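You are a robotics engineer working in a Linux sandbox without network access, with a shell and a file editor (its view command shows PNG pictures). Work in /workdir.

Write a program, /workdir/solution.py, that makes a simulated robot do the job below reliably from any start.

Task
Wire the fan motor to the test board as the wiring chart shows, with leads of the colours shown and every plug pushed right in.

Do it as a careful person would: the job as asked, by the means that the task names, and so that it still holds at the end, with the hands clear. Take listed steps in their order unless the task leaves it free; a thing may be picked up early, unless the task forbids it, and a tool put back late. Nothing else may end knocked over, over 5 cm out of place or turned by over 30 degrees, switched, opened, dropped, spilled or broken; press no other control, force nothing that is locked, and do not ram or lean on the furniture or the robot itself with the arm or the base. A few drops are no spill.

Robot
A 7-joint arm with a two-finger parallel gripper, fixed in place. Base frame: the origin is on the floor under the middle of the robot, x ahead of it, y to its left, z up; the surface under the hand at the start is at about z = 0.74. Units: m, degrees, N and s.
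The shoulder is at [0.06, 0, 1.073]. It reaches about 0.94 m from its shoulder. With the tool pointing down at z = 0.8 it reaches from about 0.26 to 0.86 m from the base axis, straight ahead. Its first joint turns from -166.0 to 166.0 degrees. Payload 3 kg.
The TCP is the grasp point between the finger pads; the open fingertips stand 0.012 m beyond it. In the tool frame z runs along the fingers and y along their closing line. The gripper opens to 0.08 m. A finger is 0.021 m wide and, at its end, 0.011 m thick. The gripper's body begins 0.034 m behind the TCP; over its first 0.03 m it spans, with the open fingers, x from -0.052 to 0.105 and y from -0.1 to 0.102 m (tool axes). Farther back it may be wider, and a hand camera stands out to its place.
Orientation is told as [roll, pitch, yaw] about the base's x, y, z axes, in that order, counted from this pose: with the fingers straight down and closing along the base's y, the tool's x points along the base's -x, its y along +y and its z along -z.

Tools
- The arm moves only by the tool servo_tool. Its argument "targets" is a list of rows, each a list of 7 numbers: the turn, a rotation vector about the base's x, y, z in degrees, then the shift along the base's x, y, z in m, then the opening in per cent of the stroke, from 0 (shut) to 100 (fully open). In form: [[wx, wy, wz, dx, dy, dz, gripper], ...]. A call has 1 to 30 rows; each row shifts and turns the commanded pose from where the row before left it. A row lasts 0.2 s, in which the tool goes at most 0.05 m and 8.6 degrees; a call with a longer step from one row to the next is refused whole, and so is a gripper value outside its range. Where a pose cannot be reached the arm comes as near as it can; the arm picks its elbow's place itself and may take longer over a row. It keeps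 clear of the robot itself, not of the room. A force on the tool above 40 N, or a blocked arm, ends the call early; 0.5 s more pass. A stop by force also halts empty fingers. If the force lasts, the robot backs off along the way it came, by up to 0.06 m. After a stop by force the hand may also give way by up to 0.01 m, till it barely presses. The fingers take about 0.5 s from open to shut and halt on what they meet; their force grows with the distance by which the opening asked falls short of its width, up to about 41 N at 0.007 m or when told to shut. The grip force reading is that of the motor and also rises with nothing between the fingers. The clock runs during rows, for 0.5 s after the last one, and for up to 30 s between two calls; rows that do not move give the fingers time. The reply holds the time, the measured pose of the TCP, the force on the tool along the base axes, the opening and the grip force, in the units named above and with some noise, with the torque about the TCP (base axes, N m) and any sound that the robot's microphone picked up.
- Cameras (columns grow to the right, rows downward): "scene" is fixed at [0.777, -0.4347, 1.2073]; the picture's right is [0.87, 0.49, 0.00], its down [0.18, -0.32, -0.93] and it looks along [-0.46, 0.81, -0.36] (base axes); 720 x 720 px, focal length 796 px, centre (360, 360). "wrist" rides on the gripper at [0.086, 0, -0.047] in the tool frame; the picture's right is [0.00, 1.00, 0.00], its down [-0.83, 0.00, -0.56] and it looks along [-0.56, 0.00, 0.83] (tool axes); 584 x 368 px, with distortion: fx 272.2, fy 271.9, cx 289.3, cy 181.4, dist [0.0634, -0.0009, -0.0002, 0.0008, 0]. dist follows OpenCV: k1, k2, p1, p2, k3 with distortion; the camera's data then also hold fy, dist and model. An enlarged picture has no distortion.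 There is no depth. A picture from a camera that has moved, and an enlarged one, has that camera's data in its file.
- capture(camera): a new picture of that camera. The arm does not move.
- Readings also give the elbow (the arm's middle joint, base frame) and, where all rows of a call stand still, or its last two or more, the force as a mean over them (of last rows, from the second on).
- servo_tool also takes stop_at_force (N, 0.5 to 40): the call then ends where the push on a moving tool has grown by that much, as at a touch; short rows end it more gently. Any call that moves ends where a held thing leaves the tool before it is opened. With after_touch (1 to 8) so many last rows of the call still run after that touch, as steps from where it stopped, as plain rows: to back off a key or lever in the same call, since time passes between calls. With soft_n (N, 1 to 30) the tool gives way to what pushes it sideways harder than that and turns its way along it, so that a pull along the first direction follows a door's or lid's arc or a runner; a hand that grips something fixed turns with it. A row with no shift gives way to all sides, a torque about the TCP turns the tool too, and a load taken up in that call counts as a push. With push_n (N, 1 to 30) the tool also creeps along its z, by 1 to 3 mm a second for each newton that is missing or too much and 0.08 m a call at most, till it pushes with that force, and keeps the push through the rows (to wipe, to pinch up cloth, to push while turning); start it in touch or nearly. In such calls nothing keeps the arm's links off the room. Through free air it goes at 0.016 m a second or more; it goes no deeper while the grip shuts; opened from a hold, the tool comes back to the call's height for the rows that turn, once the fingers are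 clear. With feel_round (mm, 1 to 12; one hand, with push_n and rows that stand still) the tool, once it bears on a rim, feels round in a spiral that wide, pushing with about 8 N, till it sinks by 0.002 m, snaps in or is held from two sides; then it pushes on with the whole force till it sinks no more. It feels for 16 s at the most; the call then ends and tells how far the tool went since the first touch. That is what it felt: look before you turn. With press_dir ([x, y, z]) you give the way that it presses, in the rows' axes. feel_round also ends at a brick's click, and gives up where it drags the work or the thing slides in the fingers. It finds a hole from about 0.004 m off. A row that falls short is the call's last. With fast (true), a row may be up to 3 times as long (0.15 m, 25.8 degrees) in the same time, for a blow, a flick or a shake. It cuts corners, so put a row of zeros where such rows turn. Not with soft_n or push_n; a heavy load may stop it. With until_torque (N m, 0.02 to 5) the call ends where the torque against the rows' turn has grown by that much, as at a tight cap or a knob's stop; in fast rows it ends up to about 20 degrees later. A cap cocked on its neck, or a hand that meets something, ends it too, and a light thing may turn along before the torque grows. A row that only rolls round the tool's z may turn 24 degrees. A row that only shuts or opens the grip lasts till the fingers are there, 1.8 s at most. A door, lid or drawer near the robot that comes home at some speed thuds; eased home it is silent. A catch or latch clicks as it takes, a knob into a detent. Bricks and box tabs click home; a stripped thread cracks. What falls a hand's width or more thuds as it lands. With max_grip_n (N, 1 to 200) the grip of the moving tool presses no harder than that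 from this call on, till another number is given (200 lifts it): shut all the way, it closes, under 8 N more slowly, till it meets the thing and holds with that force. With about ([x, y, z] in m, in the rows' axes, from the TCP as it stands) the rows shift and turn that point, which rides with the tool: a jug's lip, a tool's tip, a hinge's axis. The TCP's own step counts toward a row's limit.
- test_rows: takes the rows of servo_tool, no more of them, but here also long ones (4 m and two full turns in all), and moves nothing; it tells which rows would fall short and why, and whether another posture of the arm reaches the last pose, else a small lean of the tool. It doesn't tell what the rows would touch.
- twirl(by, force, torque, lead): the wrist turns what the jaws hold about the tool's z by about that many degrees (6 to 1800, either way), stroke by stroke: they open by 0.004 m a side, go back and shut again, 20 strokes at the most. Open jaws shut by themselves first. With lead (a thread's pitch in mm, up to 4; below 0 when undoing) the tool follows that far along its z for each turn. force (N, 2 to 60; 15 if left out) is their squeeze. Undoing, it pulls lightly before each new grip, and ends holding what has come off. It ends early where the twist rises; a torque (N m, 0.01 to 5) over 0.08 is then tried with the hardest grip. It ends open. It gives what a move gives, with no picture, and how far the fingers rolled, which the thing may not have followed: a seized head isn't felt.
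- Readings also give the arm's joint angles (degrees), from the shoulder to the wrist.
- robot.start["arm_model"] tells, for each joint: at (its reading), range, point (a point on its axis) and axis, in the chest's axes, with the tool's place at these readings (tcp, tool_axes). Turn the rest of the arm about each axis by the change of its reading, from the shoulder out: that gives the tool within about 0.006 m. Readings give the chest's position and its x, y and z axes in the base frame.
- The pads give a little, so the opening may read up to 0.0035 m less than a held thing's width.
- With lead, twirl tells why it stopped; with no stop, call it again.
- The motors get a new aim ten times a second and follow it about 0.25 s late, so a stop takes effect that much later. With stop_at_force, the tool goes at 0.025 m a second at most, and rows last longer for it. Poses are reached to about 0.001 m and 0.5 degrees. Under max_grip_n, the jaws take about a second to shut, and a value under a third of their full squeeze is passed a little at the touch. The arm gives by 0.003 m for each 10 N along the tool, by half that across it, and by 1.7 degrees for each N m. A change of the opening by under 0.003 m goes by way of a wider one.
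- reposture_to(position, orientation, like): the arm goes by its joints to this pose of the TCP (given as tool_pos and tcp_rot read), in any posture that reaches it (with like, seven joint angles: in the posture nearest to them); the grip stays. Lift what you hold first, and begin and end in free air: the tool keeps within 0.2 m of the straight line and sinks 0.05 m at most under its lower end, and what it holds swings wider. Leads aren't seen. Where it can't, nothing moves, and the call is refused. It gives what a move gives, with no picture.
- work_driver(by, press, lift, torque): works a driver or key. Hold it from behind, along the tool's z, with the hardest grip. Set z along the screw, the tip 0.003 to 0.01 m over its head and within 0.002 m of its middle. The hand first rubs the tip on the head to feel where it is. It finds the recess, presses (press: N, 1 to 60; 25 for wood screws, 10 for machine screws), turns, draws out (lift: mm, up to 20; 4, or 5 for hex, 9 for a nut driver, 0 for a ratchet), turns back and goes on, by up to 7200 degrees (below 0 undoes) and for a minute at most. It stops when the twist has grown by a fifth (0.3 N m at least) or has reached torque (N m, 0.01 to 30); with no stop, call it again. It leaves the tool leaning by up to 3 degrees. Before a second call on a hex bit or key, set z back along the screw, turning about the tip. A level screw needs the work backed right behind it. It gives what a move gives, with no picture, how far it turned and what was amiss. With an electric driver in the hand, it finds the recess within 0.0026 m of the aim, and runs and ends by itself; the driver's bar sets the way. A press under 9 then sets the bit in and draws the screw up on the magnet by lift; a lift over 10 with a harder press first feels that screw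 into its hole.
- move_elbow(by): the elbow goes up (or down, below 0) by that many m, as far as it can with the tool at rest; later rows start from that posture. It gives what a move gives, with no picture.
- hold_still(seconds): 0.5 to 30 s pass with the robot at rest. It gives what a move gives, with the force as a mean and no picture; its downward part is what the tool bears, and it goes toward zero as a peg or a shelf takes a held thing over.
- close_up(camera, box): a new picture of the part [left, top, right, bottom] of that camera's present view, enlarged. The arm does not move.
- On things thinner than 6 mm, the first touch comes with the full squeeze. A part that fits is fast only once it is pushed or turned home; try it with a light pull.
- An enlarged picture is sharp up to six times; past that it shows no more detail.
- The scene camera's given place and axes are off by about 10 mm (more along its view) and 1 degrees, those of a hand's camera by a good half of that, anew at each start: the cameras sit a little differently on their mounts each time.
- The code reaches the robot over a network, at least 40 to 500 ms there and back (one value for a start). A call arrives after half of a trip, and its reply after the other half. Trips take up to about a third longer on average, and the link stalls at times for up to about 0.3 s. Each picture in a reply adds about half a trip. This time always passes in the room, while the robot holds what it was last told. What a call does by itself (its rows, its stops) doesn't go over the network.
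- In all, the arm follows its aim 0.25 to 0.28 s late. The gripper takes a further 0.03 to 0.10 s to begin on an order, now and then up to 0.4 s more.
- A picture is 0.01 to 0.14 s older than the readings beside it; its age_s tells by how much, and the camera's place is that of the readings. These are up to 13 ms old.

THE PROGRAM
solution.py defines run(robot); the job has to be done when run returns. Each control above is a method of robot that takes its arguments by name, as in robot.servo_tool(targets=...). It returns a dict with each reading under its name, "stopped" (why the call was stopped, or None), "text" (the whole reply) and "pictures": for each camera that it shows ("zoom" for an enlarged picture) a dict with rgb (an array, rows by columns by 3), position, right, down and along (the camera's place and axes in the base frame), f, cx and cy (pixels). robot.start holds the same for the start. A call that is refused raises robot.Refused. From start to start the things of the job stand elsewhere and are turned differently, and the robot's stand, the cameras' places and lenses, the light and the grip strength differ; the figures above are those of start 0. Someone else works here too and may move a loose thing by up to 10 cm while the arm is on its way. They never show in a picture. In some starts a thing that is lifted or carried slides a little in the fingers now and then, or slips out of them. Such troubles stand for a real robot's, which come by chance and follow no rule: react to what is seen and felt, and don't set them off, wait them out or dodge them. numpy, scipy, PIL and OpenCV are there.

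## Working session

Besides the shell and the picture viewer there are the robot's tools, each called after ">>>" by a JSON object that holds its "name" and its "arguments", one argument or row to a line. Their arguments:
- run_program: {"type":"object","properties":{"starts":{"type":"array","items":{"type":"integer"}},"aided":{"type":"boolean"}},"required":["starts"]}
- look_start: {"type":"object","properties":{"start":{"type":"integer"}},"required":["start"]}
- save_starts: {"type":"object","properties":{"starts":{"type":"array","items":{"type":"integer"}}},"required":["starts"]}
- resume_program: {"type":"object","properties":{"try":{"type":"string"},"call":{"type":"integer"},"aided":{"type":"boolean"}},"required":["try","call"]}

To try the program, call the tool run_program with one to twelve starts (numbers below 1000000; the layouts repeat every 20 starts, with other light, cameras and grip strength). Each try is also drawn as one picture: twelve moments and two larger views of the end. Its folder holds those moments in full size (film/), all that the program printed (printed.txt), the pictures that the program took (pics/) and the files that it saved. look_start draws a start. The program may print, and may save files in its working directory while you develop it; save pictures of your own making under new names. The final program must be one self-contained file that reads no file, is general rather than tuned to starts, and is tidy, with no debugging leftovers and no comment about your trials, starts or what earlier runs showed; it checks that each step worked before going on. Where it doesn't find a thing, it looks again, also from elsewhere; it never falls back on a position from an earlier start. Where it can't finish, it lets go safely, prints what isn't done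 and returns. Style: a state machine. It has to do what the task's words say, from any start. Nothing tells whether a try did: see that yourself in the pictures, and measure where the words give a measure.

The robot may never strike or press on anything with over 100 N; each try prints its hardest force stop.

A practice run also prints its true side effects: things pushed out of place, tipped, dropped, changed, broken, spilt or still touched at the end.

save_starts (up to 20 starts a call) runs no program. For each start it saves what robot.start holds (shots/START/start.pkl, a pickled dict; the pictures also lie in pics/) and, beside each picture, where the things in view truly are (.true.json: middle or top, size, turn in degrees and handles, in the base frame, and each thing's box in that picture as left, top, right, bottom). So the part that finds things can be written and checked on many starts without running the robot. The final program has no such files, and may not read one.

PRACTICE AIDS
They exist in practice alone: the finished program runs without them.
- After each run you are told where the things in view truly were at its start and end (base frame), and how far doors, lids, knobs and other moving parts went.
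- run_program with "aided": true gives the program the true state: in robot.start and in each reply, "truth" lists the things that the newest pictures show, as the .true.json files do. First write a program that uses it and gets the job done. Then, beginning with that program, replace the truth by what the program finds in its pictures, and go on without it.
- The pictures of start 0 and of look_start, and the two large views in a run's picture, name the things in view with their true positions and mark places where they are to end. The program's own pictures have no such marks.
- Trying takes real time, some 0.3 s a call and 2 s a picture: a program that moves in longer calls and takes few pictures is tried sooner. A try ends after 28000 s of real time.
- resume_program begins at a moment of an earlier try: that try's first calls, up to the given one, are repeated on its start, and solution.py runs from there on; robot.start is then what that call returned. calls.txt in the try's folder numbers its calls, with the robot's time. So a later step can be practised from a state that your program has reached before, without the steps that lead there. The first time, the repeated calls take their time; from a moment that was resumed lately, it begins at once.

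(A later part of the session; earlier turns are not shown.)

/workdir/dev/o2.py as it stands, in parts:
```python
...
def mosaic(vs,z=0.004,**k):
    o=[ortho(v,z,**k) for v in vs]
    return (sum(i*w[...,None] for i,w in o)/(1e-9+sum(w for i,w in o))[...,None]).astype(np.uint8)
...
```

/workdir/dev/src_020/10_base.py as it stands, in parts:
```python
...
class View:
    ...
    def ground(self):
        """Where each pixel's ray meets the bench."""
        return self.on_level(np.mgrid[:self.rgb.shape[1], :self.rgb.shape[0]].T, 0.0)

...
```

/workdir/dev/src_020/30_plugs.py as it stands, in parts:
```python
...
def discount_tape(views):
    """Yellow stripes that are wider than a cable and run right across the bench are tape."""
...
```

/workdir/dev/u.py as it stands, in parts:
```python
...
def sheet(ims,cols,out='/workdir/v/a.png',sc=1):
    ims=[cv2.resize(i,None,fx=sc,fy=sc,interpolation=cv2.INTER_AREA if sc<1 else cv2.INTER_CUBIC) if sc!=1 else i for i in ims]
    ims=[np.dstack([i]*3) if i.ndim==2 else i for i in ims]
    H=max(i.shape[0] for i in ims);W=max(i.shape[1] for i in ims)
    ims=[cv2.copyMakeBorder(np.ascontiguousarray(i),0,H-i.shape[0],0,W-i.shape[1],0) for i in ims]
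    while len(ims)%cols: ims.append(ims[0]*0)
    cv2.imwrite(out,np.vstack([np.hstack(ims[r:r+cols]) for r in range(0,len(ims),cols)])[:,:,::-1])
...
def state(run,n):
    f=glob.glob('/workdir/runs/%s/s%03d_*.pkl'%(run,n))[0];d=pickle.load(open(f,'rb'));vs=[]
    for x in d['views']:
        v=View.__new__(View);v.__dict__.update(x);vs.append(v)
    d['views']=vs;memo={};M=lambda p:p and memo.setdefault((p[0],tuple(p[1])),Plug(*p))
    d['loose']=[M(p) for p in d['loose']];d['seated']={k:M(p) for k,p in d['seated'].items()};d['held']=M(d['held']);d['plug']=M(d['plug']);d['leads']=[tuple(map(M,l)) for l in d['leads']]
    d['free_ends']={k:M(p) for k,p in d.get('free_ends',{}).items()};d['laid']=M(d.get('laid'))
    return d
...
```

```bash
cd /workdir; cat src/10_base.py; cat dev/hook.py; cat dev/u.py dev/o2.py dev/r
```

```text
"""Wire the fan motor to the test board with the test leads, as the wiring chart shows."""
import collections
import contextlib
import copy
import functools
import itertools

import cv2
import numpy as np
from scipy import ndimage
from scipy.optimize import least_squares
from scipy.spatial.transform import Rotation

# Sizes of the equipment, in metres.
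BENCH_Z = 0.74
SOCKET_PITCH = 0.037
SOCKET_HEIGHT = 0.045
DISC_WIDTH = 0.0143
BOARD_HEIGHT = 0.080
BOX_SOCKETS = (10, 4)
CHART_LEAN = 20.0
PLUG_RADIUS = 0.006
PIN_LENGTH = 0.018
BODY_LENGTH = 0.026
TAIL_LENGTH = 0.038
CABLE_RADIUS = 0.002
CABLE_LENGTH = 0.424
CABLE_STEP = 0.008
HANGING = 0.49
COLOURS = ("red", "yellow", "black")

# The hand.
STROKE = 0.08
SHUT = 0.0008
GENTLE_GRIP, FIRM_GRIP, FULL_GRIP = 7, 18, 200
FINGER_TIP = 0.012
FINGER_HALF = 0.0105
FINGER_THICK = 0.011
GRIP_BACK = 0.0155
CAMERA_AT = np.array([0.0864, 0.0, -0.0473])
FRAME = (0, 0, 584, 368)
TOOL_DOWN = np.diag([-1.0, 1.0, -1.0])
UP = np.array([0.0, 0.0, 1.0])


class Trouble(Exception):
    """A step did not work; the text says which."""


def unit(v):
    return v / np.linalg.norm(v, axis=-1, keepdims=True)


def heading(degrees):
    a = np.radians(degrees)
    return np.array([np.cos(a), np.sin(a), 0.0])


def bearing(v):
    return np.degrees(np.arctan2(v[1], v[0]))


def ramp(values, low, high):
    return np.clip((values - low) / (high - low), 0.0, 1.0)


def wrap(degrees):
    return (degrees + 180.0) % 360.0 - 180.0


def attitude(yaw, pitch=0.0, roll=0.0):
    """Tool axes for a hand that faces along yaw; below zero, pitch leans the hand back."""
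    return Rotation.from_euler("xyz", [roll, pitch, yaw], degrees=True).as_matrix() @ TOOL_DOWN


def moved(pose, shift):
    return pose[0] + shift, pose[1]


def turn_between(start, end):
    return Rotation.from_matrix(end[1] @ start[1].T).as_rotvec(degrees=True)


def between(start, end, share):
    turn = Rotation.from_rotvec(share * turn_between(start, end), degrees=True)
    return start[0] + share * (end[0] - start[0]), turn.as_matrix() @ start[1]


class Frame:
    """Axes on the bench: x into the face of the board, y to the left, z up from the bench top."""

    def __init__(self, origin=(0.0, 0.0, BENCH_Z), yaw=0.0):
        self.origin = np.array(origin, float)
        self.axes = Rotation.from_euler("z", yaw, degrees=True).as_matrix()

    def pose(self, position, axes):
        return self.axes.T @ (np.asarray(position) - self.origin), self.axes.T @ axes


class Arm:
    """Moves the hand to poses in a frame, and keeps the last readings."""

    def __init__(self, robot):
        self.robot = robot
        self.frame = Frame()
        self.reply = robot.start
        self.gap = STROKE
        self.snapped = False
        self.aim = self.pose

    def use_frame(self, frame):
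        old = self.frame
        self.aim = frame.pose(old.origin + old.axes @ self.aim[0], old.axes @ self.aim[1])
        self.frame = frame

    @property
    def pose(self):
        roll, pitch, yaw = self.reply["tcp_rot"]
        return self.frame.pose(self.reply["tool_pos"], attitude(yaw, pitch, roll))

    @property
    def force(self):
        return self.frame.axes.T @ self.reply.get("mean force", self.reply["force"])

    @property
    def opening(self):
        return self.reply["opening"]

    def note(self, reply):
        """Keep a reply, and the sound of a plug going home."""
        self.reply = reply
        self.snapped |= "snap" in str(reply.get("heard"))

    def row(self, start, end):
        turn, shift = turn_between(start, end), end[0] - start[0]
        percent = np.clip(100.0 * self.gap / STROKE, 0.0, 100.0)
        return np.r_[self.frame.axes @ turn, self.frame.axes @ shift, percent].tolist()

    def move(self, *poses, gap=None, step=0.045, rest=0, **options):
        """Go through the poses in straight lines. False if the hand was stopped or fell short."""
        if gap is not None:
            self.gap, options = gap, {"max_grip_n": FULL_GRIP, **options}
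        way = [self.aim]
        for start, end in zip([self.aim, *poses], poses):
            count = int(max(np.linalg.norm(end[0] - start[0]) / step, np.linalg.norm(turn_between(start, end)) / 8.4))
            way += [between(start, end, share) for share in np.linspace(0, 1, count + 2)[1:]]
        way += way[-1:] * (rest if poses else max(rest, 1))
        for first in range(0, len(way) - 1, 30):
            part = way[first:first + 31]
            self.note(self.robot.servo_tool(targets=list(map(self.row, part, part[1:])), **options))
            self.aim = part[-1]
            if self.reply["stopped"]:
                self.aim = self.aim_after_stop(part[0], part[-1])
                return False
            if self.distance_to(self.aim) > 0.007 or np.abs(turn_between(self.pose, self.aim)).max() > 3:
                self.aim = self.pose
                return False
        return True

    def glide(self, pose):
        """Speed up and slow down over the time of one swing of a hanging lead, so that it is not set swinging."""
        count = int(np.linalg.norm(pose[0] - self.aim[0]) / 0.03) + 1
        shares = np.convolve(np.ones(count), [0.5, 1, 1, 1, 1, 1, 1, 0.5]).cumsum()
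        return self.move(*[between(self.aim, pose, share) for share in shares / shares[-1]])

    def creep(self, pose, force, step=0.005, most=15.0):
        """Go slowly to a pose, past touches that give way. False if something holds the hand back."""
        left = []
        while not self.move(pose, step=step, stop_at_force=force) and self.reply["stopped"]:
            left.append(self.distance_to(pose))
            if len(left) > 5 or (len(left) > 1 and left[-2] - left[-1] < 0.002) or np.linalg.norm(self.force) > most:
                return False
        return True

    def squeeze(self, force=FULL_GRIP):
        self.move(gap=0.0, rest=2, max_grip_n=force)

    def give_way(self):
        """Go a little way with whatever pulls or pushes the hand sideways."""
        push = self.force.clip(-10, 10) * (1, 1, 0)
        self.move(self.pose, rest=1)
        if np.linalg.norm(push) > 3.0:
            self.creep(moved(self.aim, 0.002 * push), 6.0)

    def unwind(self, height):
        """If the upper arm has wound far round, draw the hand in at this height and set the elbow upright."""
        if abs(self.reply["joint angles"][2]) > 48:
            way = float(bearing(self.reply["tool_pos"]))
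            near, _ = self.frame.pose(0.43 * heading(way) + (BENCH_Z + height) * UP, TOOL_DOWN)
            self.move((near, attitude(0, -12)), rest=1)
            position, turn = [list(map(float, self.reply[name])) for name in ("tool_pos", "tcp_rot")]
            upright = [way, -30.0, 0.0, 130.0, 0.0, 80.0, way - turn[2]]
            with contextlib.suppress(self.robot.Refused):
                self.robot.reposture_to(position=position, orientation=turn, like=upright)
            self.move(rest=15)

    def distance_to(self, pose):
        return np.linalg.norm(self.pose[0] - pose[0])

    def allowing_lag(self, pose):
        """The aim that brings the hand to this position if it lags as it does now."""
        return moved(self.aim, pose[0] - self.pose[0])

    def feel_round(self, direction):
        """Press along a direction and feel round for a hole."""
        self.note(self.robot.servo_tool(targets=[[0.0] * 7] * 3, push_n=12, feel_round=7,
                                        press_dir=(self.frame.axes @ direction).tolist()))
        self.aim = self.pose

    def aim_after_stop(self, start, end):
        position, axes = self.pose
        if "row's line" in self.reply["stopped"] and np.allclose(start[1], end[1], atol=1e-3):
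            along = unit(end[0] - start[0] + 1e-12)
            return start[0] + along * ((position - start[0]) @ along), end[1]
        return position, axes


class View:
    """An undistorted picture of the hand's camera, with the camera's corrected pose."""

    def __init__(self, picture, frame, mount, hand=None, gap=STROKE):
        self.rgb = picture["rgb"]
        self.hand, self.gap = hand, gap
        self.f = picture["f"]
        self.centre = np.array([picture["cx"], picture["cy"]]) - 0.5
        left, _, right = np.linalg.svd(np.array([picture["right"], picture["down"], picture["along"]]).T)
        self.given = frame.pose(picture["position"], left @ right)
        self.set_mount(mount)

    def set_mount(self, mount):
        position, axes = self.given
        self.position = position + axes @ mount[:3]
        self.axes = axes @ Rotation.from_rotvec(mount[3:6]).as_matrix()

    def depth(self, points):
        return (points - self.position) @ self.axes[:, 2]

    def project(self, points):
        q = (points - self.position) @ self.axes
        return self.centre + self.f * q[..., :2] / np.maximum(q[..., 2:], 1e-4)

    def rays(self, pixels):
        xy = (np.asarray(pixels, float) - self.centre) / self.f
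        return np.concatenate([xy, np.ones_like(xy[..., :1])], -1) @ self.axes.T

    def on_level(self, pixels, height):
        rays = self.rays(pixels)
        return self.position + rays * (height - self.position[2]) / np.minimum(rays[..., 2:], -1e-3)

    def ground(self):
        """Where each pixel's ray meets the bench."""
        return self.on_level(np.mgrid[:self.rgb.shape[1], :self.rgb.shape[0]].T, 0.0)

    def homography(self, corner, across, down):
        """From the cells (column, row) of a flat grid to pixels."""
        lens = np.array([[self.f, 0, self.centre[0]], [0, self.f, self.centre[1]], [0, 0, 1]])
        return lens @ self.axes.T @ np.column_stack([across, down, corner - self.position])

    def clear(self):
        """One where the fingers do not hide the room."""
        mask = np.ones(self.rgb.shape[:2], np.float32)
        for side in (1, -1):
            corners = np.array([[x, side * (self.gap / 2 + y), z] for x in (-0.011, 0.011)
                                for y, z in ((-0.002, 0.013), (0.013, 0.013), (0.0, -0.034), (0.033, -0.034))])
            pixels = self.project(self.hand[0] + corners @ self.hand[1].T)
            cv2.fillConvexPoly(mask, cv2.convexHull(pixels.astype(np.int32)), 0)
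        return mask

    def against_bench(self):
        """The picture divided by the colour of the bench round each pixel, and that colour's brightness."""
        rgb = cv2.GaussianBlur(self.rgb.astype(np.float32), (0, 0), 0.6) + 4
        shade = rgb / rgb.mean(2, keepdims=True)
        usual = shade[self.ground()[..., 0] < 0][::7]
        for _ in range(3):
            tint = np.median(usual, axis=0)
            off = np.abs(usual - tint).max(1)
            usual = usual[off <= np.percentile(off, 70)]
        plain = (np.abs(shade - tint).max(2) < 0.07) * self.clear + 1e-4
        sums = cv2.resize(np.dstack([rgb * plain[..., None], plain]), None, None, 0.25, 0.25, cv2.INTER_AREA)
        sums = cv2.resize(cv2.GaussianBlur(sums, (0, 0), 0.005 * self.f / self.position[2]), plain.shape[::-1])
        return rgb * sums[..., 3:] / sums[..., :3], sums[..., 1] / sums[..., 3]

    def shine(self):
        """How much each pixel looks like part of a thin bright streak, as on a plug's pin."""
        white = self.against_bench[0].min(2)
        streaks = cv2.morphologyEx(white, cv2.MORPH_TOPHAT, np.ones((7, 7)))
        return ramp(np.minimum(streaks, white - 0.95), 0.06, 0.25).astype(np.float32) * self.clear

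    def paint(self):
        """For each pixel: how red, yellow and black it is against the bench, and how much it counts."""
        (r, g, b), light = np.moveaxis(self.against_bench[0], 2, 0), self.against_bench[1]
        glare = 1 + ramp(g * light, 130, 250)
        red = ramp(glare * (r - g - np.maximum(g - b, 0)) / r, 0.19, 0.45)
        yellow = ramp(glare * (g - b - 0.7 * np.abs(r - g)) / g, 0.16, 0.38)
        hue = np.minimum(*[cv2.GaussianBlur(np.log(c / g), (0, 0), 0.9) for c in (r, b)])
        black = ramp(hue - 0.04 * np.clip(np.log(np.maximum(r, g)), -1.0, 0.3), 0.016, 0.04)
        black *= 1 - np.maximum.reduce([ramp(r / g, 1.15, 1.3), yellow, self.shine])
        tinged = ramp(r / g, 1.06, 1.12) * ramp(-g, -0.8, -0.65) * (1 - np.maximum(red, yellow))
        black = np.maximum(black, 0.7 * tinged)
        counts = np.maximum.reduce([1 - self.shine, red, yellow])
        return np.dstack([red, yellow, black, counts]).astype(np.float32) * self.clear[..., None]

    def sample(self, layer, points):
        pixels = self.project(points.reshape(-1, 3)).astype(np.float32)
        values = cv2.remap(layer, np.resize(pixels, (len(pixels) // 256 + 1, 256, 2)), None, cv2.INTER_LINEAR)
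        return values.reshape(-1, *layer.shape[2:])[:len(pixels)].reshape(points.shape[:-1] + layer.shape[2:])

    def paint_at(self, points):
        return self.sample(self.paint, points)

    def without(self, plugs):
        """The same view, in which the pixels of these plugs do not count."""
        view = copy.copy(self)
        view.paint = self.paint.copy()
        for plug in plugs:
            if self.depth(plug.middle) > 0.03:
                corners = self.project(plug.hull()).astype(np.float32)
                cv2.fillConvexPoly(view.paint, np.round(cv2.convexHull(corners)).astype(np.int32), 0)
        return view


class Eye:
    """The hand's camera, with the error of its mount once that is measured."""

    def __init__(self, arm):
        self.arm = arm
        self.mount = np.zeros(6)

    def look(self, box=FRAME):
        reply = self.arm.robot.close_up(camera="wrist", box=[int(b) for b in box])
        return View(reply["pictures"]["zoom"], self.arm.frame, self.mount, self.arm.pose, self.arm.opening)


def pose_for_camera(place, axes):
    return np.asarray(place) - axes @ CAMERA_AT, axes




# ---- development only
def _hook():
    import pickle, time, builtins
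    np.set_printoptions(precision=4, suppress=True, linewidth=200)
    log = open('log.txt', 'w'); jl = open('joints.txt', 'w'); t0 = time.time(); ctx = {'n': 0}
    def say(*a):
        builtins.print(*a, file=log, flush=True)
    globals()['print'] = lambda *a: (say('!!', *a), builtins.print(*a) if str(a[0]).startswith('Not') else None)
    move = Arm.move
    def logged(self, *poses, **k):
        p0 = self.pose[0]; ok = move(self, *poses, **k); r = self.reply
        if k.get('stop_at_force') == 21.0: ctx['trav'] = round(float(self.pose[0][0] - p0[0]) * 1000, 1)
        if not ok and not r['stopped']: say('!! # SHORT'); say('   ', r['text'][200:600].replace('\n', ' '))
        if r['stopped'] and 'limit' in r['stopped']: say('!! HARD', r['stopped'][15:80])
        if not ctx.get('loud') and r.get('heard'): say('!! heard', r['heard'])
        if 'pop' in str(r.get('heard')) or 'thud' in str(r.get('heard')): say('!! heard', r['heard'])
        jl.write('%d %s %s\n' % (ctx['n'], (self.pose[0] * 1000).round(), np.round(r['joint angles']))); jl.flush()
        if ctx.get('loud') or not ok:
            e = Rotation.from_matrix(self.pose[1] @ TOOL_DOWN).as_euler('xyz', degrees=True)
            say('   t%.0f' % r['time'], 'p', (self.pose[0] * 1000).round(1), 'aim-p', ((self.aim[0] - self.pose[0]) * 1000).round(1), e.round(1), 'F', self.force.round(1), 'op', r['opening'], r['grasp_force'], r.get('heard', ''), (r['stopped'] or '')[:70])
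        return ok
    Arm.move = logged
    feel = Arm.feel_round
    def felt(self, d):
        feel(self, d); say('!! # F')
    Arm.feel_round = felt
    unwind = Arm.unwind
    def unw(self, p):
        j = self.reply['joint angles']; unwind(self, p)
        if j is not self.reply['joint angles']: say('!! UNWIND', np.round(j), np.round(self.reply['joint angles']))
    Arm.unwind = unw
    jc = joining_costs
    def jcl(*a):
        c = jc(*a); say('!! # ends', np.sort(c)[:3].round(1).clip(0, 99)); return c
    globals()['joining_costs'] = jcl
    look = Eye.look
    def seen(self, *a):
        v = look(self, *a); ctx['views'].append(dict(v.__dict__)); return v
    Eye.look = seen
    def wrap_state(name):
        f = getattr(Job, name)
        def g(self):
            ctx['views'] = []; ctx['trav'] = None; ctx['loud'] = name not in ('survey', 'find_board', 'find_neighbours', 'read_chart'); ctx['n'] += 1
            say('== %d %s t=%.0f real=%.0f' % (ctx['n'], name, self.arm.reply['time'], time.time() - t0))
            try:
                return f(self)
            finally:
                P = lambda p: None if p is None else (p.colour, p.nose, p.axis, p.score)
                if name == 'survey':
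                    say('   ', ' '.join('%s%.2f(%d,%d,%d;%d)' % (p.colour[0], p.score, *(p.middle * 1000), bearing(p.axis)) for p in self.loose))
                    say('!! #', ' '.join('B%d(%d,%d,%d;%d)%s' % (k, *(p.middle * 1000), bearing(p.axis), '' if p in self.loose else '?') for k, p in self.free_ends.items())) if self.free_ends else None
                if name in ('insert', 'push_home') and self.held: say('!! depth', self.depth(), 'snap' if self.arm.snapped else '')
                if name == 'press_again': say('!! # P%d' % (len(self.unpressed) + 1), ctx.get('trav'))
                if name == 'lay' and self.laid: say('!! # land', self.socket, (self.laid.middle * 1000).round(), round(bearing(self.laid.axis)))
                if name == 'withdraw':
                    out = []
                    for k, p in sorted(self.seated.items()):
                        f2 = fit_plug([v.without([q for q in self.seated.values() if q is not p]) for v in self.views], p)
                        out.append('%d%s%.1f(%.1f)' % (k, p.colour[0], f2.score, (f2.nose - p.nose)[0] * 1000))
                    say('!! END', len(self.seated), ' '.join(out))
                if name == 'choose' and self.grip and self.grip.pose:
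                    gr = self.grip
                    say('   ', self.plug.colour, (self.plug.middle * 1000).round(), 'yaw %.0f' % bearing(self.plug.axis), '->', self.wire.ends, 'cost %.2f gap %.3f' % (gr.cost, gr.gap), Rotation.from_matrix(gr.pose[1] @ TOOL_DOWN).as_euler('xyz', degrees=True).round(), (gr.pose[0] * 1000).round(1), 'entry', ((gr.entry[0] - gr.pose[0]) * 1000).round(), gr.hold.purpose, gr.hold.cost)
                if ctx['views'] and name != 'find_board':
                    pickle.dump(dict(origin=self.arm.frame.origin, axes=self.arm.frame.axes, sockets=self.sockets, views=ctx['views'], standing=self.standing, loose=[P(p) for p in self.loose], seated={k: P(p) for k, p in self.seated.items()}, leads=[], free_ends={k: P(p) for k, p in self.free_ends.items()}, laid=P(self.laid), held=P(self.held), plug=P(self.plug), socket=self.socket, mount=self.eye.mount, wires=[(w.colour, *w.ends) for w in self.wires]), open('s%03d_%s.pkl' % (ctx['n'], name), 'wb'))
        setattr(Job, name, g)
    Job.MOST_SETBACKS = 30
    for name in STATES:
        if hasattr(Job, name): wrap_state(name)
STATES = 'find_board read_chart find_neighbours survey choose approach reach take unplug press_again lift lay carry insert push_home release put_down withdraw inspect press'.split()
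_hook()
import sys,json,glob,pickle,os,cv2,numpy as np
np.set_printoptions(precision=4,suppress=True,linewidth=200)
def load_src(*skip):
    g={'__name__':'sol'}
    for f in sorted(glob.glob('/workdir/src/*.py')):
        exec(compile(open(f).read(),f,'exec'),g)
    return g
globals().update({k:v for k,v in load_src().items() if not k.startswith('__')})
def pic(f):
    d=json.load(open(f[:-4]+'.json'));d={k:(np.array(v) if isinstance(v,list) else v) for k,v in d.items()}
    d['rgb']=cv2.imread(f)[:,:,::-1].copy();return d
def board_of(run):
    for l in open(run+'/printed.txt'):
        if l.startswith('board ['):
            import re;o,y,m=re.match(r"board (\[.*?\]) (\S+) (\[.*?\])",l).groups();o,y,m=eval(o),eval(y),eval(m);return Frame(o,y),np.array(m)
def view(f,fr=None,m=None):
    if fr is None:
        b=board_of(os.path.dirname(os.path.dirname(f)));fr,m=b if b else (Frame(),np.zeros(6))
    return View(pic(f),fr,m)
def sheet(ims,cols,out='/workdir/v/a.png',sc=1):
    ims=[cv2.resize(i,None,fx=sc,fy=sc,interpolation=cv2.INTER_AREA if sc<1 else cv2.INTER_CUBIC) if sc!=1 else i for i in ims]
    ims=[np.dstack([i]*3) if i.ndim==2 else i for i in ims]
    H=max(i.shape[0] for i in ims);W=max(i.shape[1] for i in ims)
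    ims=[cv2.copyMakeBorder(np.ascontiguousarray(i),0,H-i.shape[0],0,W-i.shape[1],0) for i in ims]
    while len(ims)%cols: ims.append(ims[0]*0)
    cv2.imwrite(out,np.vstack([np.hstack(ims[r:r+cols]) for r in range(0,len(ims),cols)])[:,:,::-1])
def data(run):
    d=pickle.load(open(run+'/data.pkl','rb'));vs=[]
    for x in d['views']:
        v=View.__new__(View);v.__dict__.update(x);vs.append(v)
    d['views']=vs;return d
def truth_plugs(n,d):
    out={}
    for cam in ('scene','wrist'):
        for t in json.load(open('/workdir/shots/%d/pics/000_%s.true.json'%(n%20,cam)))['things']:
            if t['name'].endswith(' plug'):
                p=d['axes'].T@(np.array(t['centre'])-d['origin']);yaw=wrap(90+t['yaw']-np.degrees(np.arctan2(d['axes'][1,0],d['axes'][0,0])))
                out[tuple(t['centre'])]=(t['name'].split()[0],p,yaw)
    return list(out.values())
def state(run,n):
    f=glob.glob('/workdir/runs/%s/s%03d_*.pkl'%(run,n))[0];d=pickle.load(open(f,'rb'));vs=[]
    for x in d['views']:
        v=View.__new__(View);v.__dict__.update(x);vs.append(v)
    d['views']=vs;memo={};M=lambda p:p and memo.setdefault((p[0],tuple(p[1])),Plug(*p))
    d['loose']=[M(p) for p in d['loose']];d['seated']={k:M(p) for k,p in d['seated'].items()};d['held']=M(d['held']);d['plug']=M(d['plug']);d['leads']=[tuple(map(M,l)) for l in d['leads']]
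    d['free_ends']={k:M(p) for k,p in d.get('free_ends',{}).items()};d['laid']=M(d.get('laid'))
    return d
def topx(P):return np.round(np.stack([(.22-P[...,1])/.00125,(.03-P[...,0])/.00125],-1)).astype(np.int32)
def dots(im,P,zmax=.08):
    P=P[np.argsort(P[:,2])];q=topx(P);ok=(q>=0).all(1)&(q[:,0]<im.shape[1])&(q[:,1]<im.shape[0])
    if ok.any():im[q[ok,1],q[ok,0]]=cv2.applyColorMap((P[ok,2]/zmax*255).clip(0,255).astype(np.uint8)[:,None],cv2.COLORMAP_JET)[:,0,::-1]
    return im
from u import *
def ortho(v,z,x0=0.03,x1=-0.36,y0=0.22,y1=-0.76,s=0.00125):
    H=v.homography(np.array([x0,y0,z]),np.array([0,-s,0]),np.array([-s,0,0]))
    n=(int((y0-y1)/s),int((x0-x1)/s))
    im=cv2.warpPerspective(v.rgb,H,n,flags=cv2.INTER_LINEAR|cv2.WARP_INVERSE_MAP)
    ok=np.ones(v.rgb.shape[:2],np.uint8);ok[275:]=0
    m=cv2.warpPerspective(ok,H,n,flags=cv2.INTER_NEAREST|cv2.WARP_INVERSE_MAP)
    Y=y0-s*np.arange(n[0])[None];X=x0-s*np.arange(n[1])[:,None]
    w=m/(1e-3+(Y-v.position[1])**2+0*X)**4
    return im,w
def mosaic(vs,z=0.004,**k):
    o=[ortho(v,z,**k) for v in vs]
    return (sum(i*w[...,None] for i,w in o)/(1e-9+sum(w for i,w in o))[...,None]).astype(np.uint8)
if __name__=='__main__':
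  ims=[]
  for r in ['008_start%d'%i for i in range(12,20)]:
    im=mosaic(data('../runs/'+r)['views'][:7])
    cv2.putText(im,r,(3,14),0,.5,(255,0,255),1);ims.append(im)
  sheet(ims,2)
#!/bin/bash
# run python from stdin with u.py available
cd /workdir/dev; exec python3 -
```

```bash
cd /workdir; cp -r src dev/src_022; dev/r <<'E'
from o2 import *
d=state('022_start175',14)
print(len(d['views']))
vs=d['views'][:7]
im=mosaic(vs)
discount=[v for v in vs]
def pm(vs):
    out=[]
    for v in vs:
        w=copy.copy(v); p=v.paint; w.rgb=(np.dstack([p[...,0]+p[...,1],p[...,1],p[...,2]]).clip(0,1)*255).astype(np.uint8); out.append(w)
    return mosaic(out)
a=pm(vs)
discount_tape(vs)
b=pm(vs)
sheet([im,a,b],1,sc=1.3)
E
```

```text
14
```

View /workdir/v/a.png

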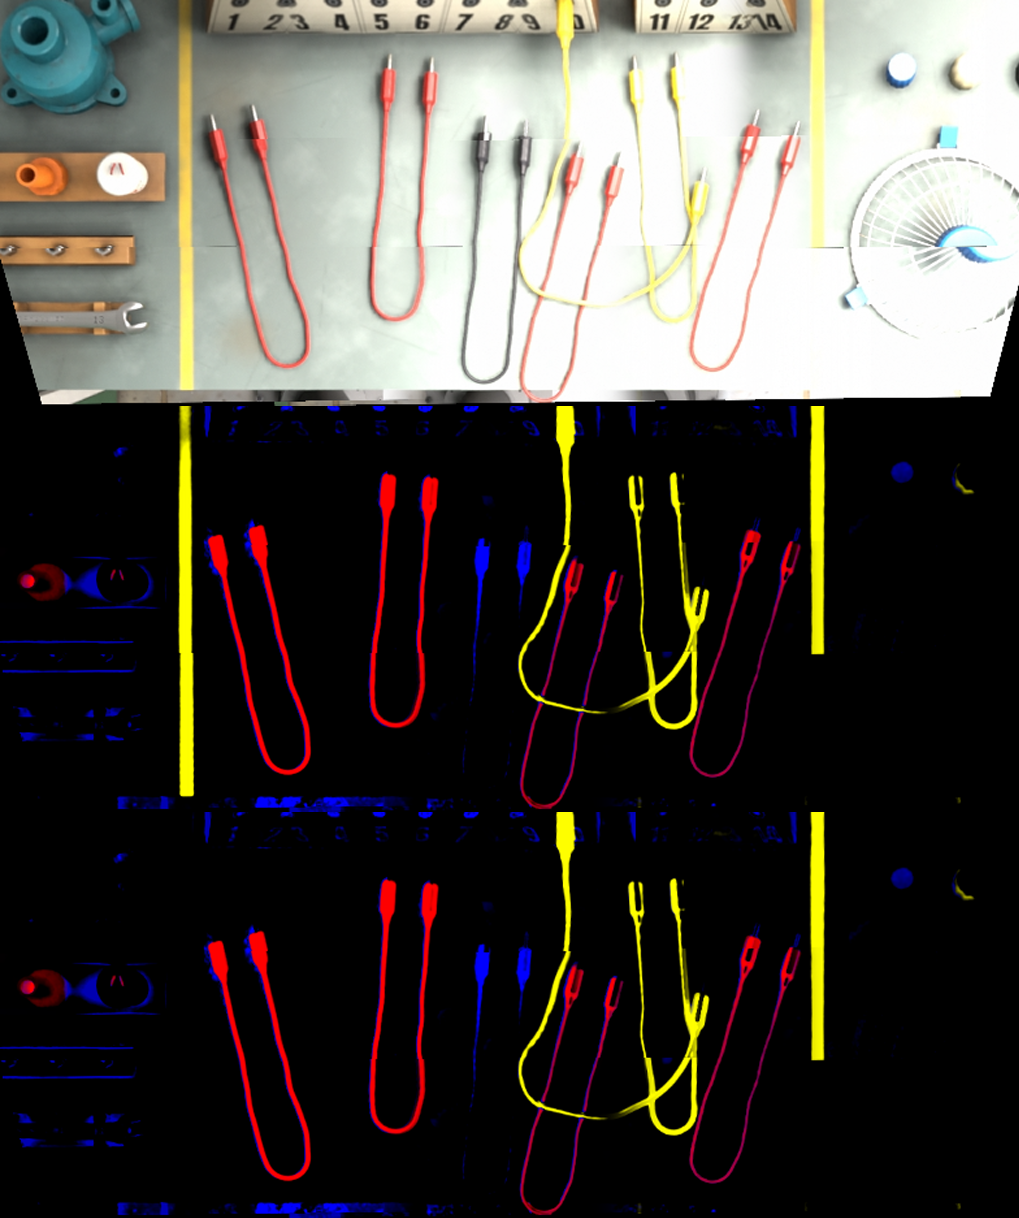

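```bash
cd /workdir; dev/r <<'E'
from o2 import *
d=state('022_start175',14)
ims=[]
for v in d['views']:
    print((v.position*1000).round(), v.rgb.shape, round(v.f))
vs=[v for v in d['views'] if v.position[1]<-0.3]
sheet([v.rgb for v in vs],2,sc=0.9)
E
```

```text
[-150. -605.  254.] (372, 584, 3) 282
[-270. -496.  264.] (372, 584, 3) 282
[-149. -387.  253.] (372, 584, 3) 282
[-273. -280.  264.] (372, 584, 3) 282
[-150. -167.  255.] (372, 584, 3) 282
[-272.  -57.  264.] (372, 584, 3) 282
[-149.   53.  255.] (372, 584, 3) 282
[-272.   52.  263.] (372, 584, 3) 282
[-152.  -59.  254.] (372, 584, 3) 282
[-272. -166.  266.] (372, 584, 3) 282
[-150. -279.  257.] (372, 584, 3) 282
[-270. -388.  264.] (372, 584, 3) 282
[-150. -495.  254.] (372, 584, 3) 282
[-270. -607.  265.] (372, 584, 3) 282
```

View /workdir/v/a.png

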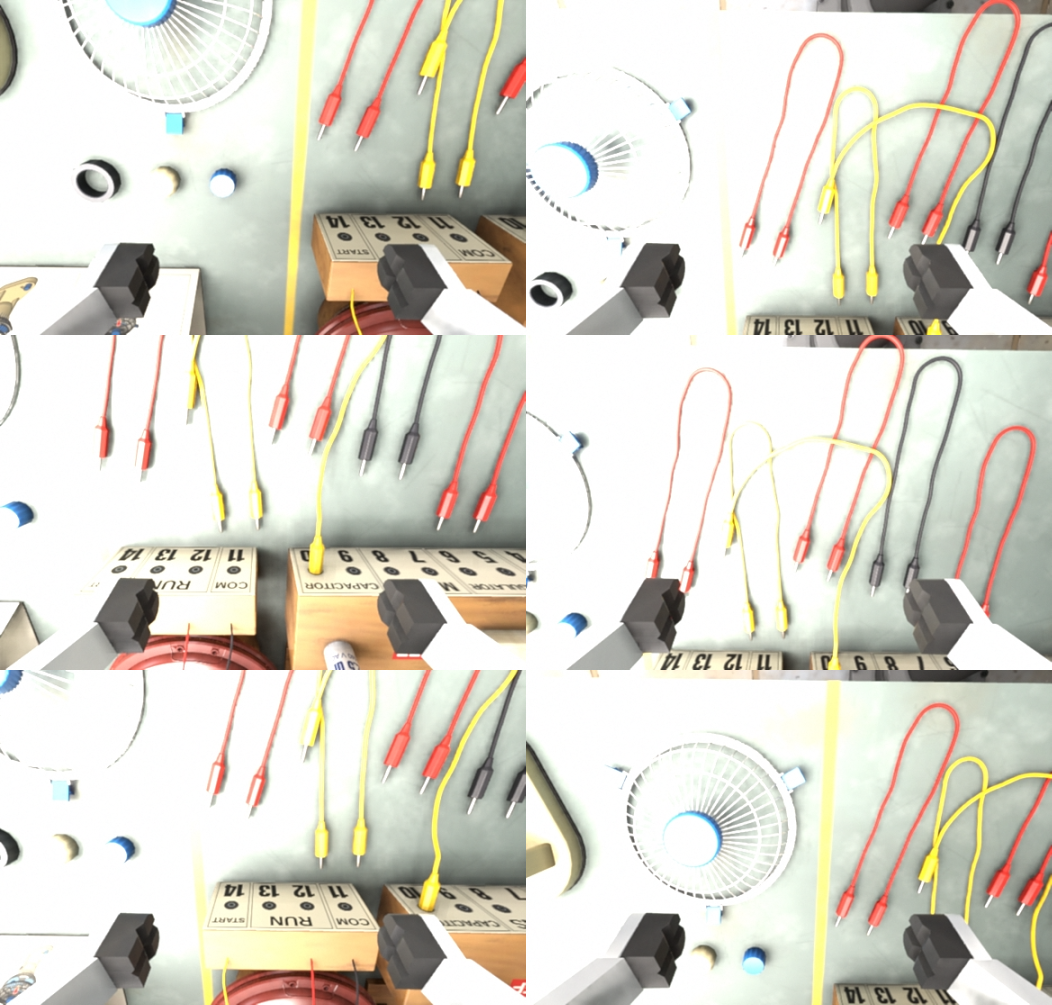

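```bash
cd /workdir; nproc; free -g | head -2; dev/r <<'E'
from o2 import *
rows=[]
for f in sorted(glob.glob('/workdir/runs/*/s004_survey.pkl')):
    run=f.split('/')[-2]
    try: d=state(run,4)
    except Exception as e: continue
    fr=[]
    for v in d['views'][:7]:
        g=v.ground(); m=(g[...,0]<-0.02)&(g[...,0]>-0.3)&(g[...,1]<0.05)&(g[...,1]>-0.55)
        fr.append(((v.rgb.min(2)>245)&m).sum()/m.sum())
    rows.append((np.mean(fr),max(fr),run,np.mean([p.score for p in d['loose']]),min([p.score for p in d['loose']]),len(d['loose'])))
rows.sort(reverse=True)
print(len(rows))
for r in rows[:22]: print('%.2f %.2f %s %.2f %.2f %d'%r)
print()
for r in sorted(rows,key=lambda r:r[4])[:14]: print('%.2f %.2f %s %.2f %.2f %d'%r)
E
```

```text
2
               total        used        free      shared  buff/cache   available
Mem:               3           0           3           0           0           3
80
0.22 0.46 022_start175 0.72 0.46 11
0.03 0.15 021_start174 0.80 0.51 14
0.00 0.01 022_start189 0.86 0.74 14
0.00 0.02 015_start130 0.83 0.68 14
0.00 0.01 011_start109 0.83 0.52 14
0.00 0.01 019_start146 0.83 0.76 14
0.00 0.01 019_start147 0.85 0.77 14
0.00 0.01 021_start161 0.87 0.82 14
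0.00 0.01 017_start148 0.86 0.72 14
0.00 0.00 013_start122 0.82 0.70 14
0.00 0.00 018_start141 0.84 0.77 14
0.00 0.00 019_start150 0.87 0.82 14
0.00 0.00 022_start180 0.82 0.69 14
0.00 0.00 018_start143 0.83 0.55 14
0.00 0.00 014_start124 0.84 0.75 14
0.00 0.00 011_start103 0.76 0.53 14
0.00 0.00 021_start172 0.83 0.77 14
0.00 0.00 022_start176 0.84 0.75 14
0.00 0.00 015_start128 0.87 0.82 14
0.00 0.00 017_start133 0.85 0.75 14
0.00 0.00 019_start149 0.76 0.61 14
0.00 0.00 019_start144 0.83 0.71 14

0.22 0.46 022_start175 0.72 0.46 11
0.03 0.15 021_start174 0.80 0.51 14
0.00 0.01 011_start109 0.83 0.52 14
0.00 0.00 011_start103 0.76 0.53 14
0.00 0.00 018_start143 0.83 0.55 14
0.00 0.00 021_start165 0.81 0.56 14
0.00 0.00 014_start126 0.85 0.57 14
0.00 0.00 011_start105 0.79 0.60 14
0.00 0.00 011_start106 0.83 0.61 14
0.00 0.00 019_start149 0.76 0.61 14
0.00 0.00 022_start206 0.82 0.62 14
0.00 0.00 021_start171 0.87 0.65 14
0.00 0.00 021_start163 0.80 0.67 14
0.00 0.00 011_start104 0.85 0.67 14
```

```bash
cd /workdir; python3 dev/sm.py -b $(ls -d runs/022* | grep -v 175) | grep -E '####|\||END|aside' | sed 's/ends \[[^]]*\]//; s/entry \[[^]]*\]//; s/UNWIND \[[^]]*\] \[[^|]*/UNW/g' | grep -v '^END 14' | cut -c1-200
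```

```text
##### runs/022_start176 == 157 withdraw t=1483 real=1448 16
15  red [-180 -179 6] yaw -11 -> (2, 3) cost 2.59 gap 0.017 [0 -6 -11] [-183.1 -178 14.5]  | not down round the lead.    B3(-186,-190,6;-56)
##### runs/022_start177 == 159 withdraw t=1540 real=1513 16
91  red [-138 -312 10] yaw 26 -> (6, 12) cost 4.20 gap 0.024 [0 9 26] [-138.5 -312.5 19.8]  | slipped from the fingers.    B6(-135,-310,6;36)
##### runs/022_start178 == 238 withdraw t=2506 real=2647 31
72  red [-179 -136 6] yaw -109 -> (2, 3) cost 3.10 gap 0.024 [0 -6 71] [-179.8 -137 14.5]  lay aside 2.5    B3(-118,-180,6;-52)
97  red [-121 -144 6] yaw -18 -> (1, 5) cost 4.29 gap 0.024 [0 -6 -18] [-124.2 -142.5 17.2]  | not down round the lead.    B5(-118,-145,6;-23)
101  red [-119 -145 6] yaw -23 -> (1, 5) cost 4.63 gap 0.017 [0 -6 -23] [-122.2 -143.6 17.2]  plug in 1.6 | not down round the lead.    B5(-119,-145,6;-24)
105  red [-13 0 45] yaw 0 -> (1, 5) cost 0.70 gap 0.024 [0 -6 0] [-21.4 0 53.5]  plug in 0.7  SHORT | heard pop  land 1 [-100. -156.    6.] -13  F d-6.0  F d0.2S    B5(-127,-132,6;-9)
116  red [-128 -132 6] yaw -9 -> (1, 5) cost 3.69 gap 0.024 [0 -6 -9] [-117.8 -133.6 17.2]  lay aside 2.7    B5(-162,-233,6;-4)
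122  red [-163 -233 6] yaw -4 -> (1, 5) cost 1.48 gap 0.017 [0 -6 -4] [-166.3 -233 17.2]  | not down round the lead.    B5(-162,-233,6;-8)
154  yellow [-119 -186 6] yaw 9 -> (9, 14) cost 4.58 gap 0.024 [0 -11 9] [-110.2 -184.9 18 ]  lay aside 2.7 | not down round the lead.
158  yellow [-131 -203 9] yaw -5 -> (9, 14) cost 3.55 gap 0.027 [0 -4 3] [-138.9 -202.3 18.5]  plug in 0.7 | not down round the lead.
162  yellow [-131 -203 10] yaw -4 -> (9, 14) cost 4.84 gap 0.024 [0 -6 12] [-134.3 -203 18.6]  plug in 1.6 | not down round the lead.
166  yellow [-131 -203 10] yaw -6 -> (9, 14) cost 5.65 gap 0.024 [0 -8 -6] [-134.9 -203.1 19.1]  plug in 3.2 | not down round the lead.  SHORT  SHORT  SHORT
170  yellow [-115 -188 6] yaw 9 -> (9, 14) cost 5.09 gap 0.017 [0 -11 9] [-106.2 -186.9 15.3]  lay aside 4.300000000000 | not down round the lead.
174  yellow [-134 -203 9] yaw -5 -> (9, 14) cost 5.94 gap 0.016 [0 -6 -12] [-174.8 -198.2 18.5]  lay aside 3.18  SHORT  SHORT
190  yellow [-113 -387 6] yaw -59 -> (9, 14) cost 2.37 gap 0.017 [0 -6 -59] [-117 -379.7 17.2]  plug in 0.7 | did not close on what they should.  B14(-109,-386,6;-55)
195  yellow [-110 -386 6] yaw -55 -> (9, 14) cost 4.23 gap 0.016 [0 -6 -51] [-228.2 -299.6 13.6]  lay aside 4.02  B14(-193,-322,8;-95)
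201  yellow [-193 -322 9] yaw -96 -> (9, 14) cost 3.70 gap 0.016 [0 -6 -35] [-209.7 -240.8 17.1]  lay aside 3.54  B14(-121,-349,6;-52)
207  yellow [-121 -350 6] yaw -52 -> (9, 14) cost 1.60 gap 0.017 [0 -6 -52] [-123.5 -347.3 14.5]  | slipped from the fingers.  B14(-119,-341,6;-51)
##### runs/022_start179 == 163 withdraw t=1588 real=1683 17
100  yellow [-148 -441 6] yaw -17 -> (10, 13) cost 3.18 gap 0.016 [0 -6 -16] [-187.9 -428.9 13.6]  lay aside 3.18
116  yellow [-136 -484 6] yaw -29 -> (10, 13) cost 0.02 gap 0.024 [0 -6 -29] [-138.5 -482.2 14.5]  | HARD 13: the force on the tool passed its limit at 40 N (the readin d-5.8 d-0.7S
125  yellow [-99 -82 6] yaw -6 -> (9, 14) cost 1.21 gap 0.020 [0 -6 -6] [-102.5 -81.3 17.2]  | not down round the lead.
##### runs/022_start180 == 174 withdraw t=1690 real=1868 18
100  red [-127 -15 6] yaw 30 -> (1, 5) cost 4.85 gap 0.012 [0 -6 34] [-243.7 -87.7 13.6]  lay aside 3.9
125  red [-77 -383 6] yaw 41 -> (1, 5) cost 4.31 gap 0.016 [0 -6 66] [-158.5 -509.6 13.6]  lay aside 4.02
131  red [-179 -476 6] yaw 99 -> (1, 5) cost 2.27 gap 0.027 [0 -6 91] [-178.6 -480.1 17.2]  | UNW| did not get to socket 1.  SHORT  SHORT  SHORT  SHORT | heard thud  SHORT | UNW
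##### runs/022_start181 == 153 withdraw t=1387 real=1387 15
##### runs/022_start182 == 153 withdraw t=1607 real=1528 15
##### runs/022_start183 == 153 withdraw t=1652 real=1559 15
##### runs/022_start187 == 153 withdraw t=1477 real=1470 15
##### runs/022_start189 == 153 withdraw t=1427 real=1532 15
110  red [-176 -286 6] yaw -70 -> (6, 12) cost 0.66 gap 0.027 [0 -6 -62] [-177.4 -283.1 14.5]  d-5.2 d-1.7S | UNW
##### runs/022_start206 == 165 withdraw t=1731 real=1786 17
24  red [-130 -41 6] yaw 9 -> (2, 3) cost 0.37 gap 0.027 [0 -11 17] [-134.4 -41.5 15.3]   land 3 [-140.  -12.    6.] -9 d-5.0 d-0.4S | UNW
100  black [-82 -297 6] yaw 25 -> (8, 11) cost 4.57 gap 0.016 [0 -6 43] [-242.4 -389.4 13.6]  lay aside 4.26
125  yellow [-90 -83 6] yaw 0 -> (9, 14) cost 3.54 gap 0.016 [0 -6 -1] [-148.2 -82.4 13.6]  lay aside 3.3
```

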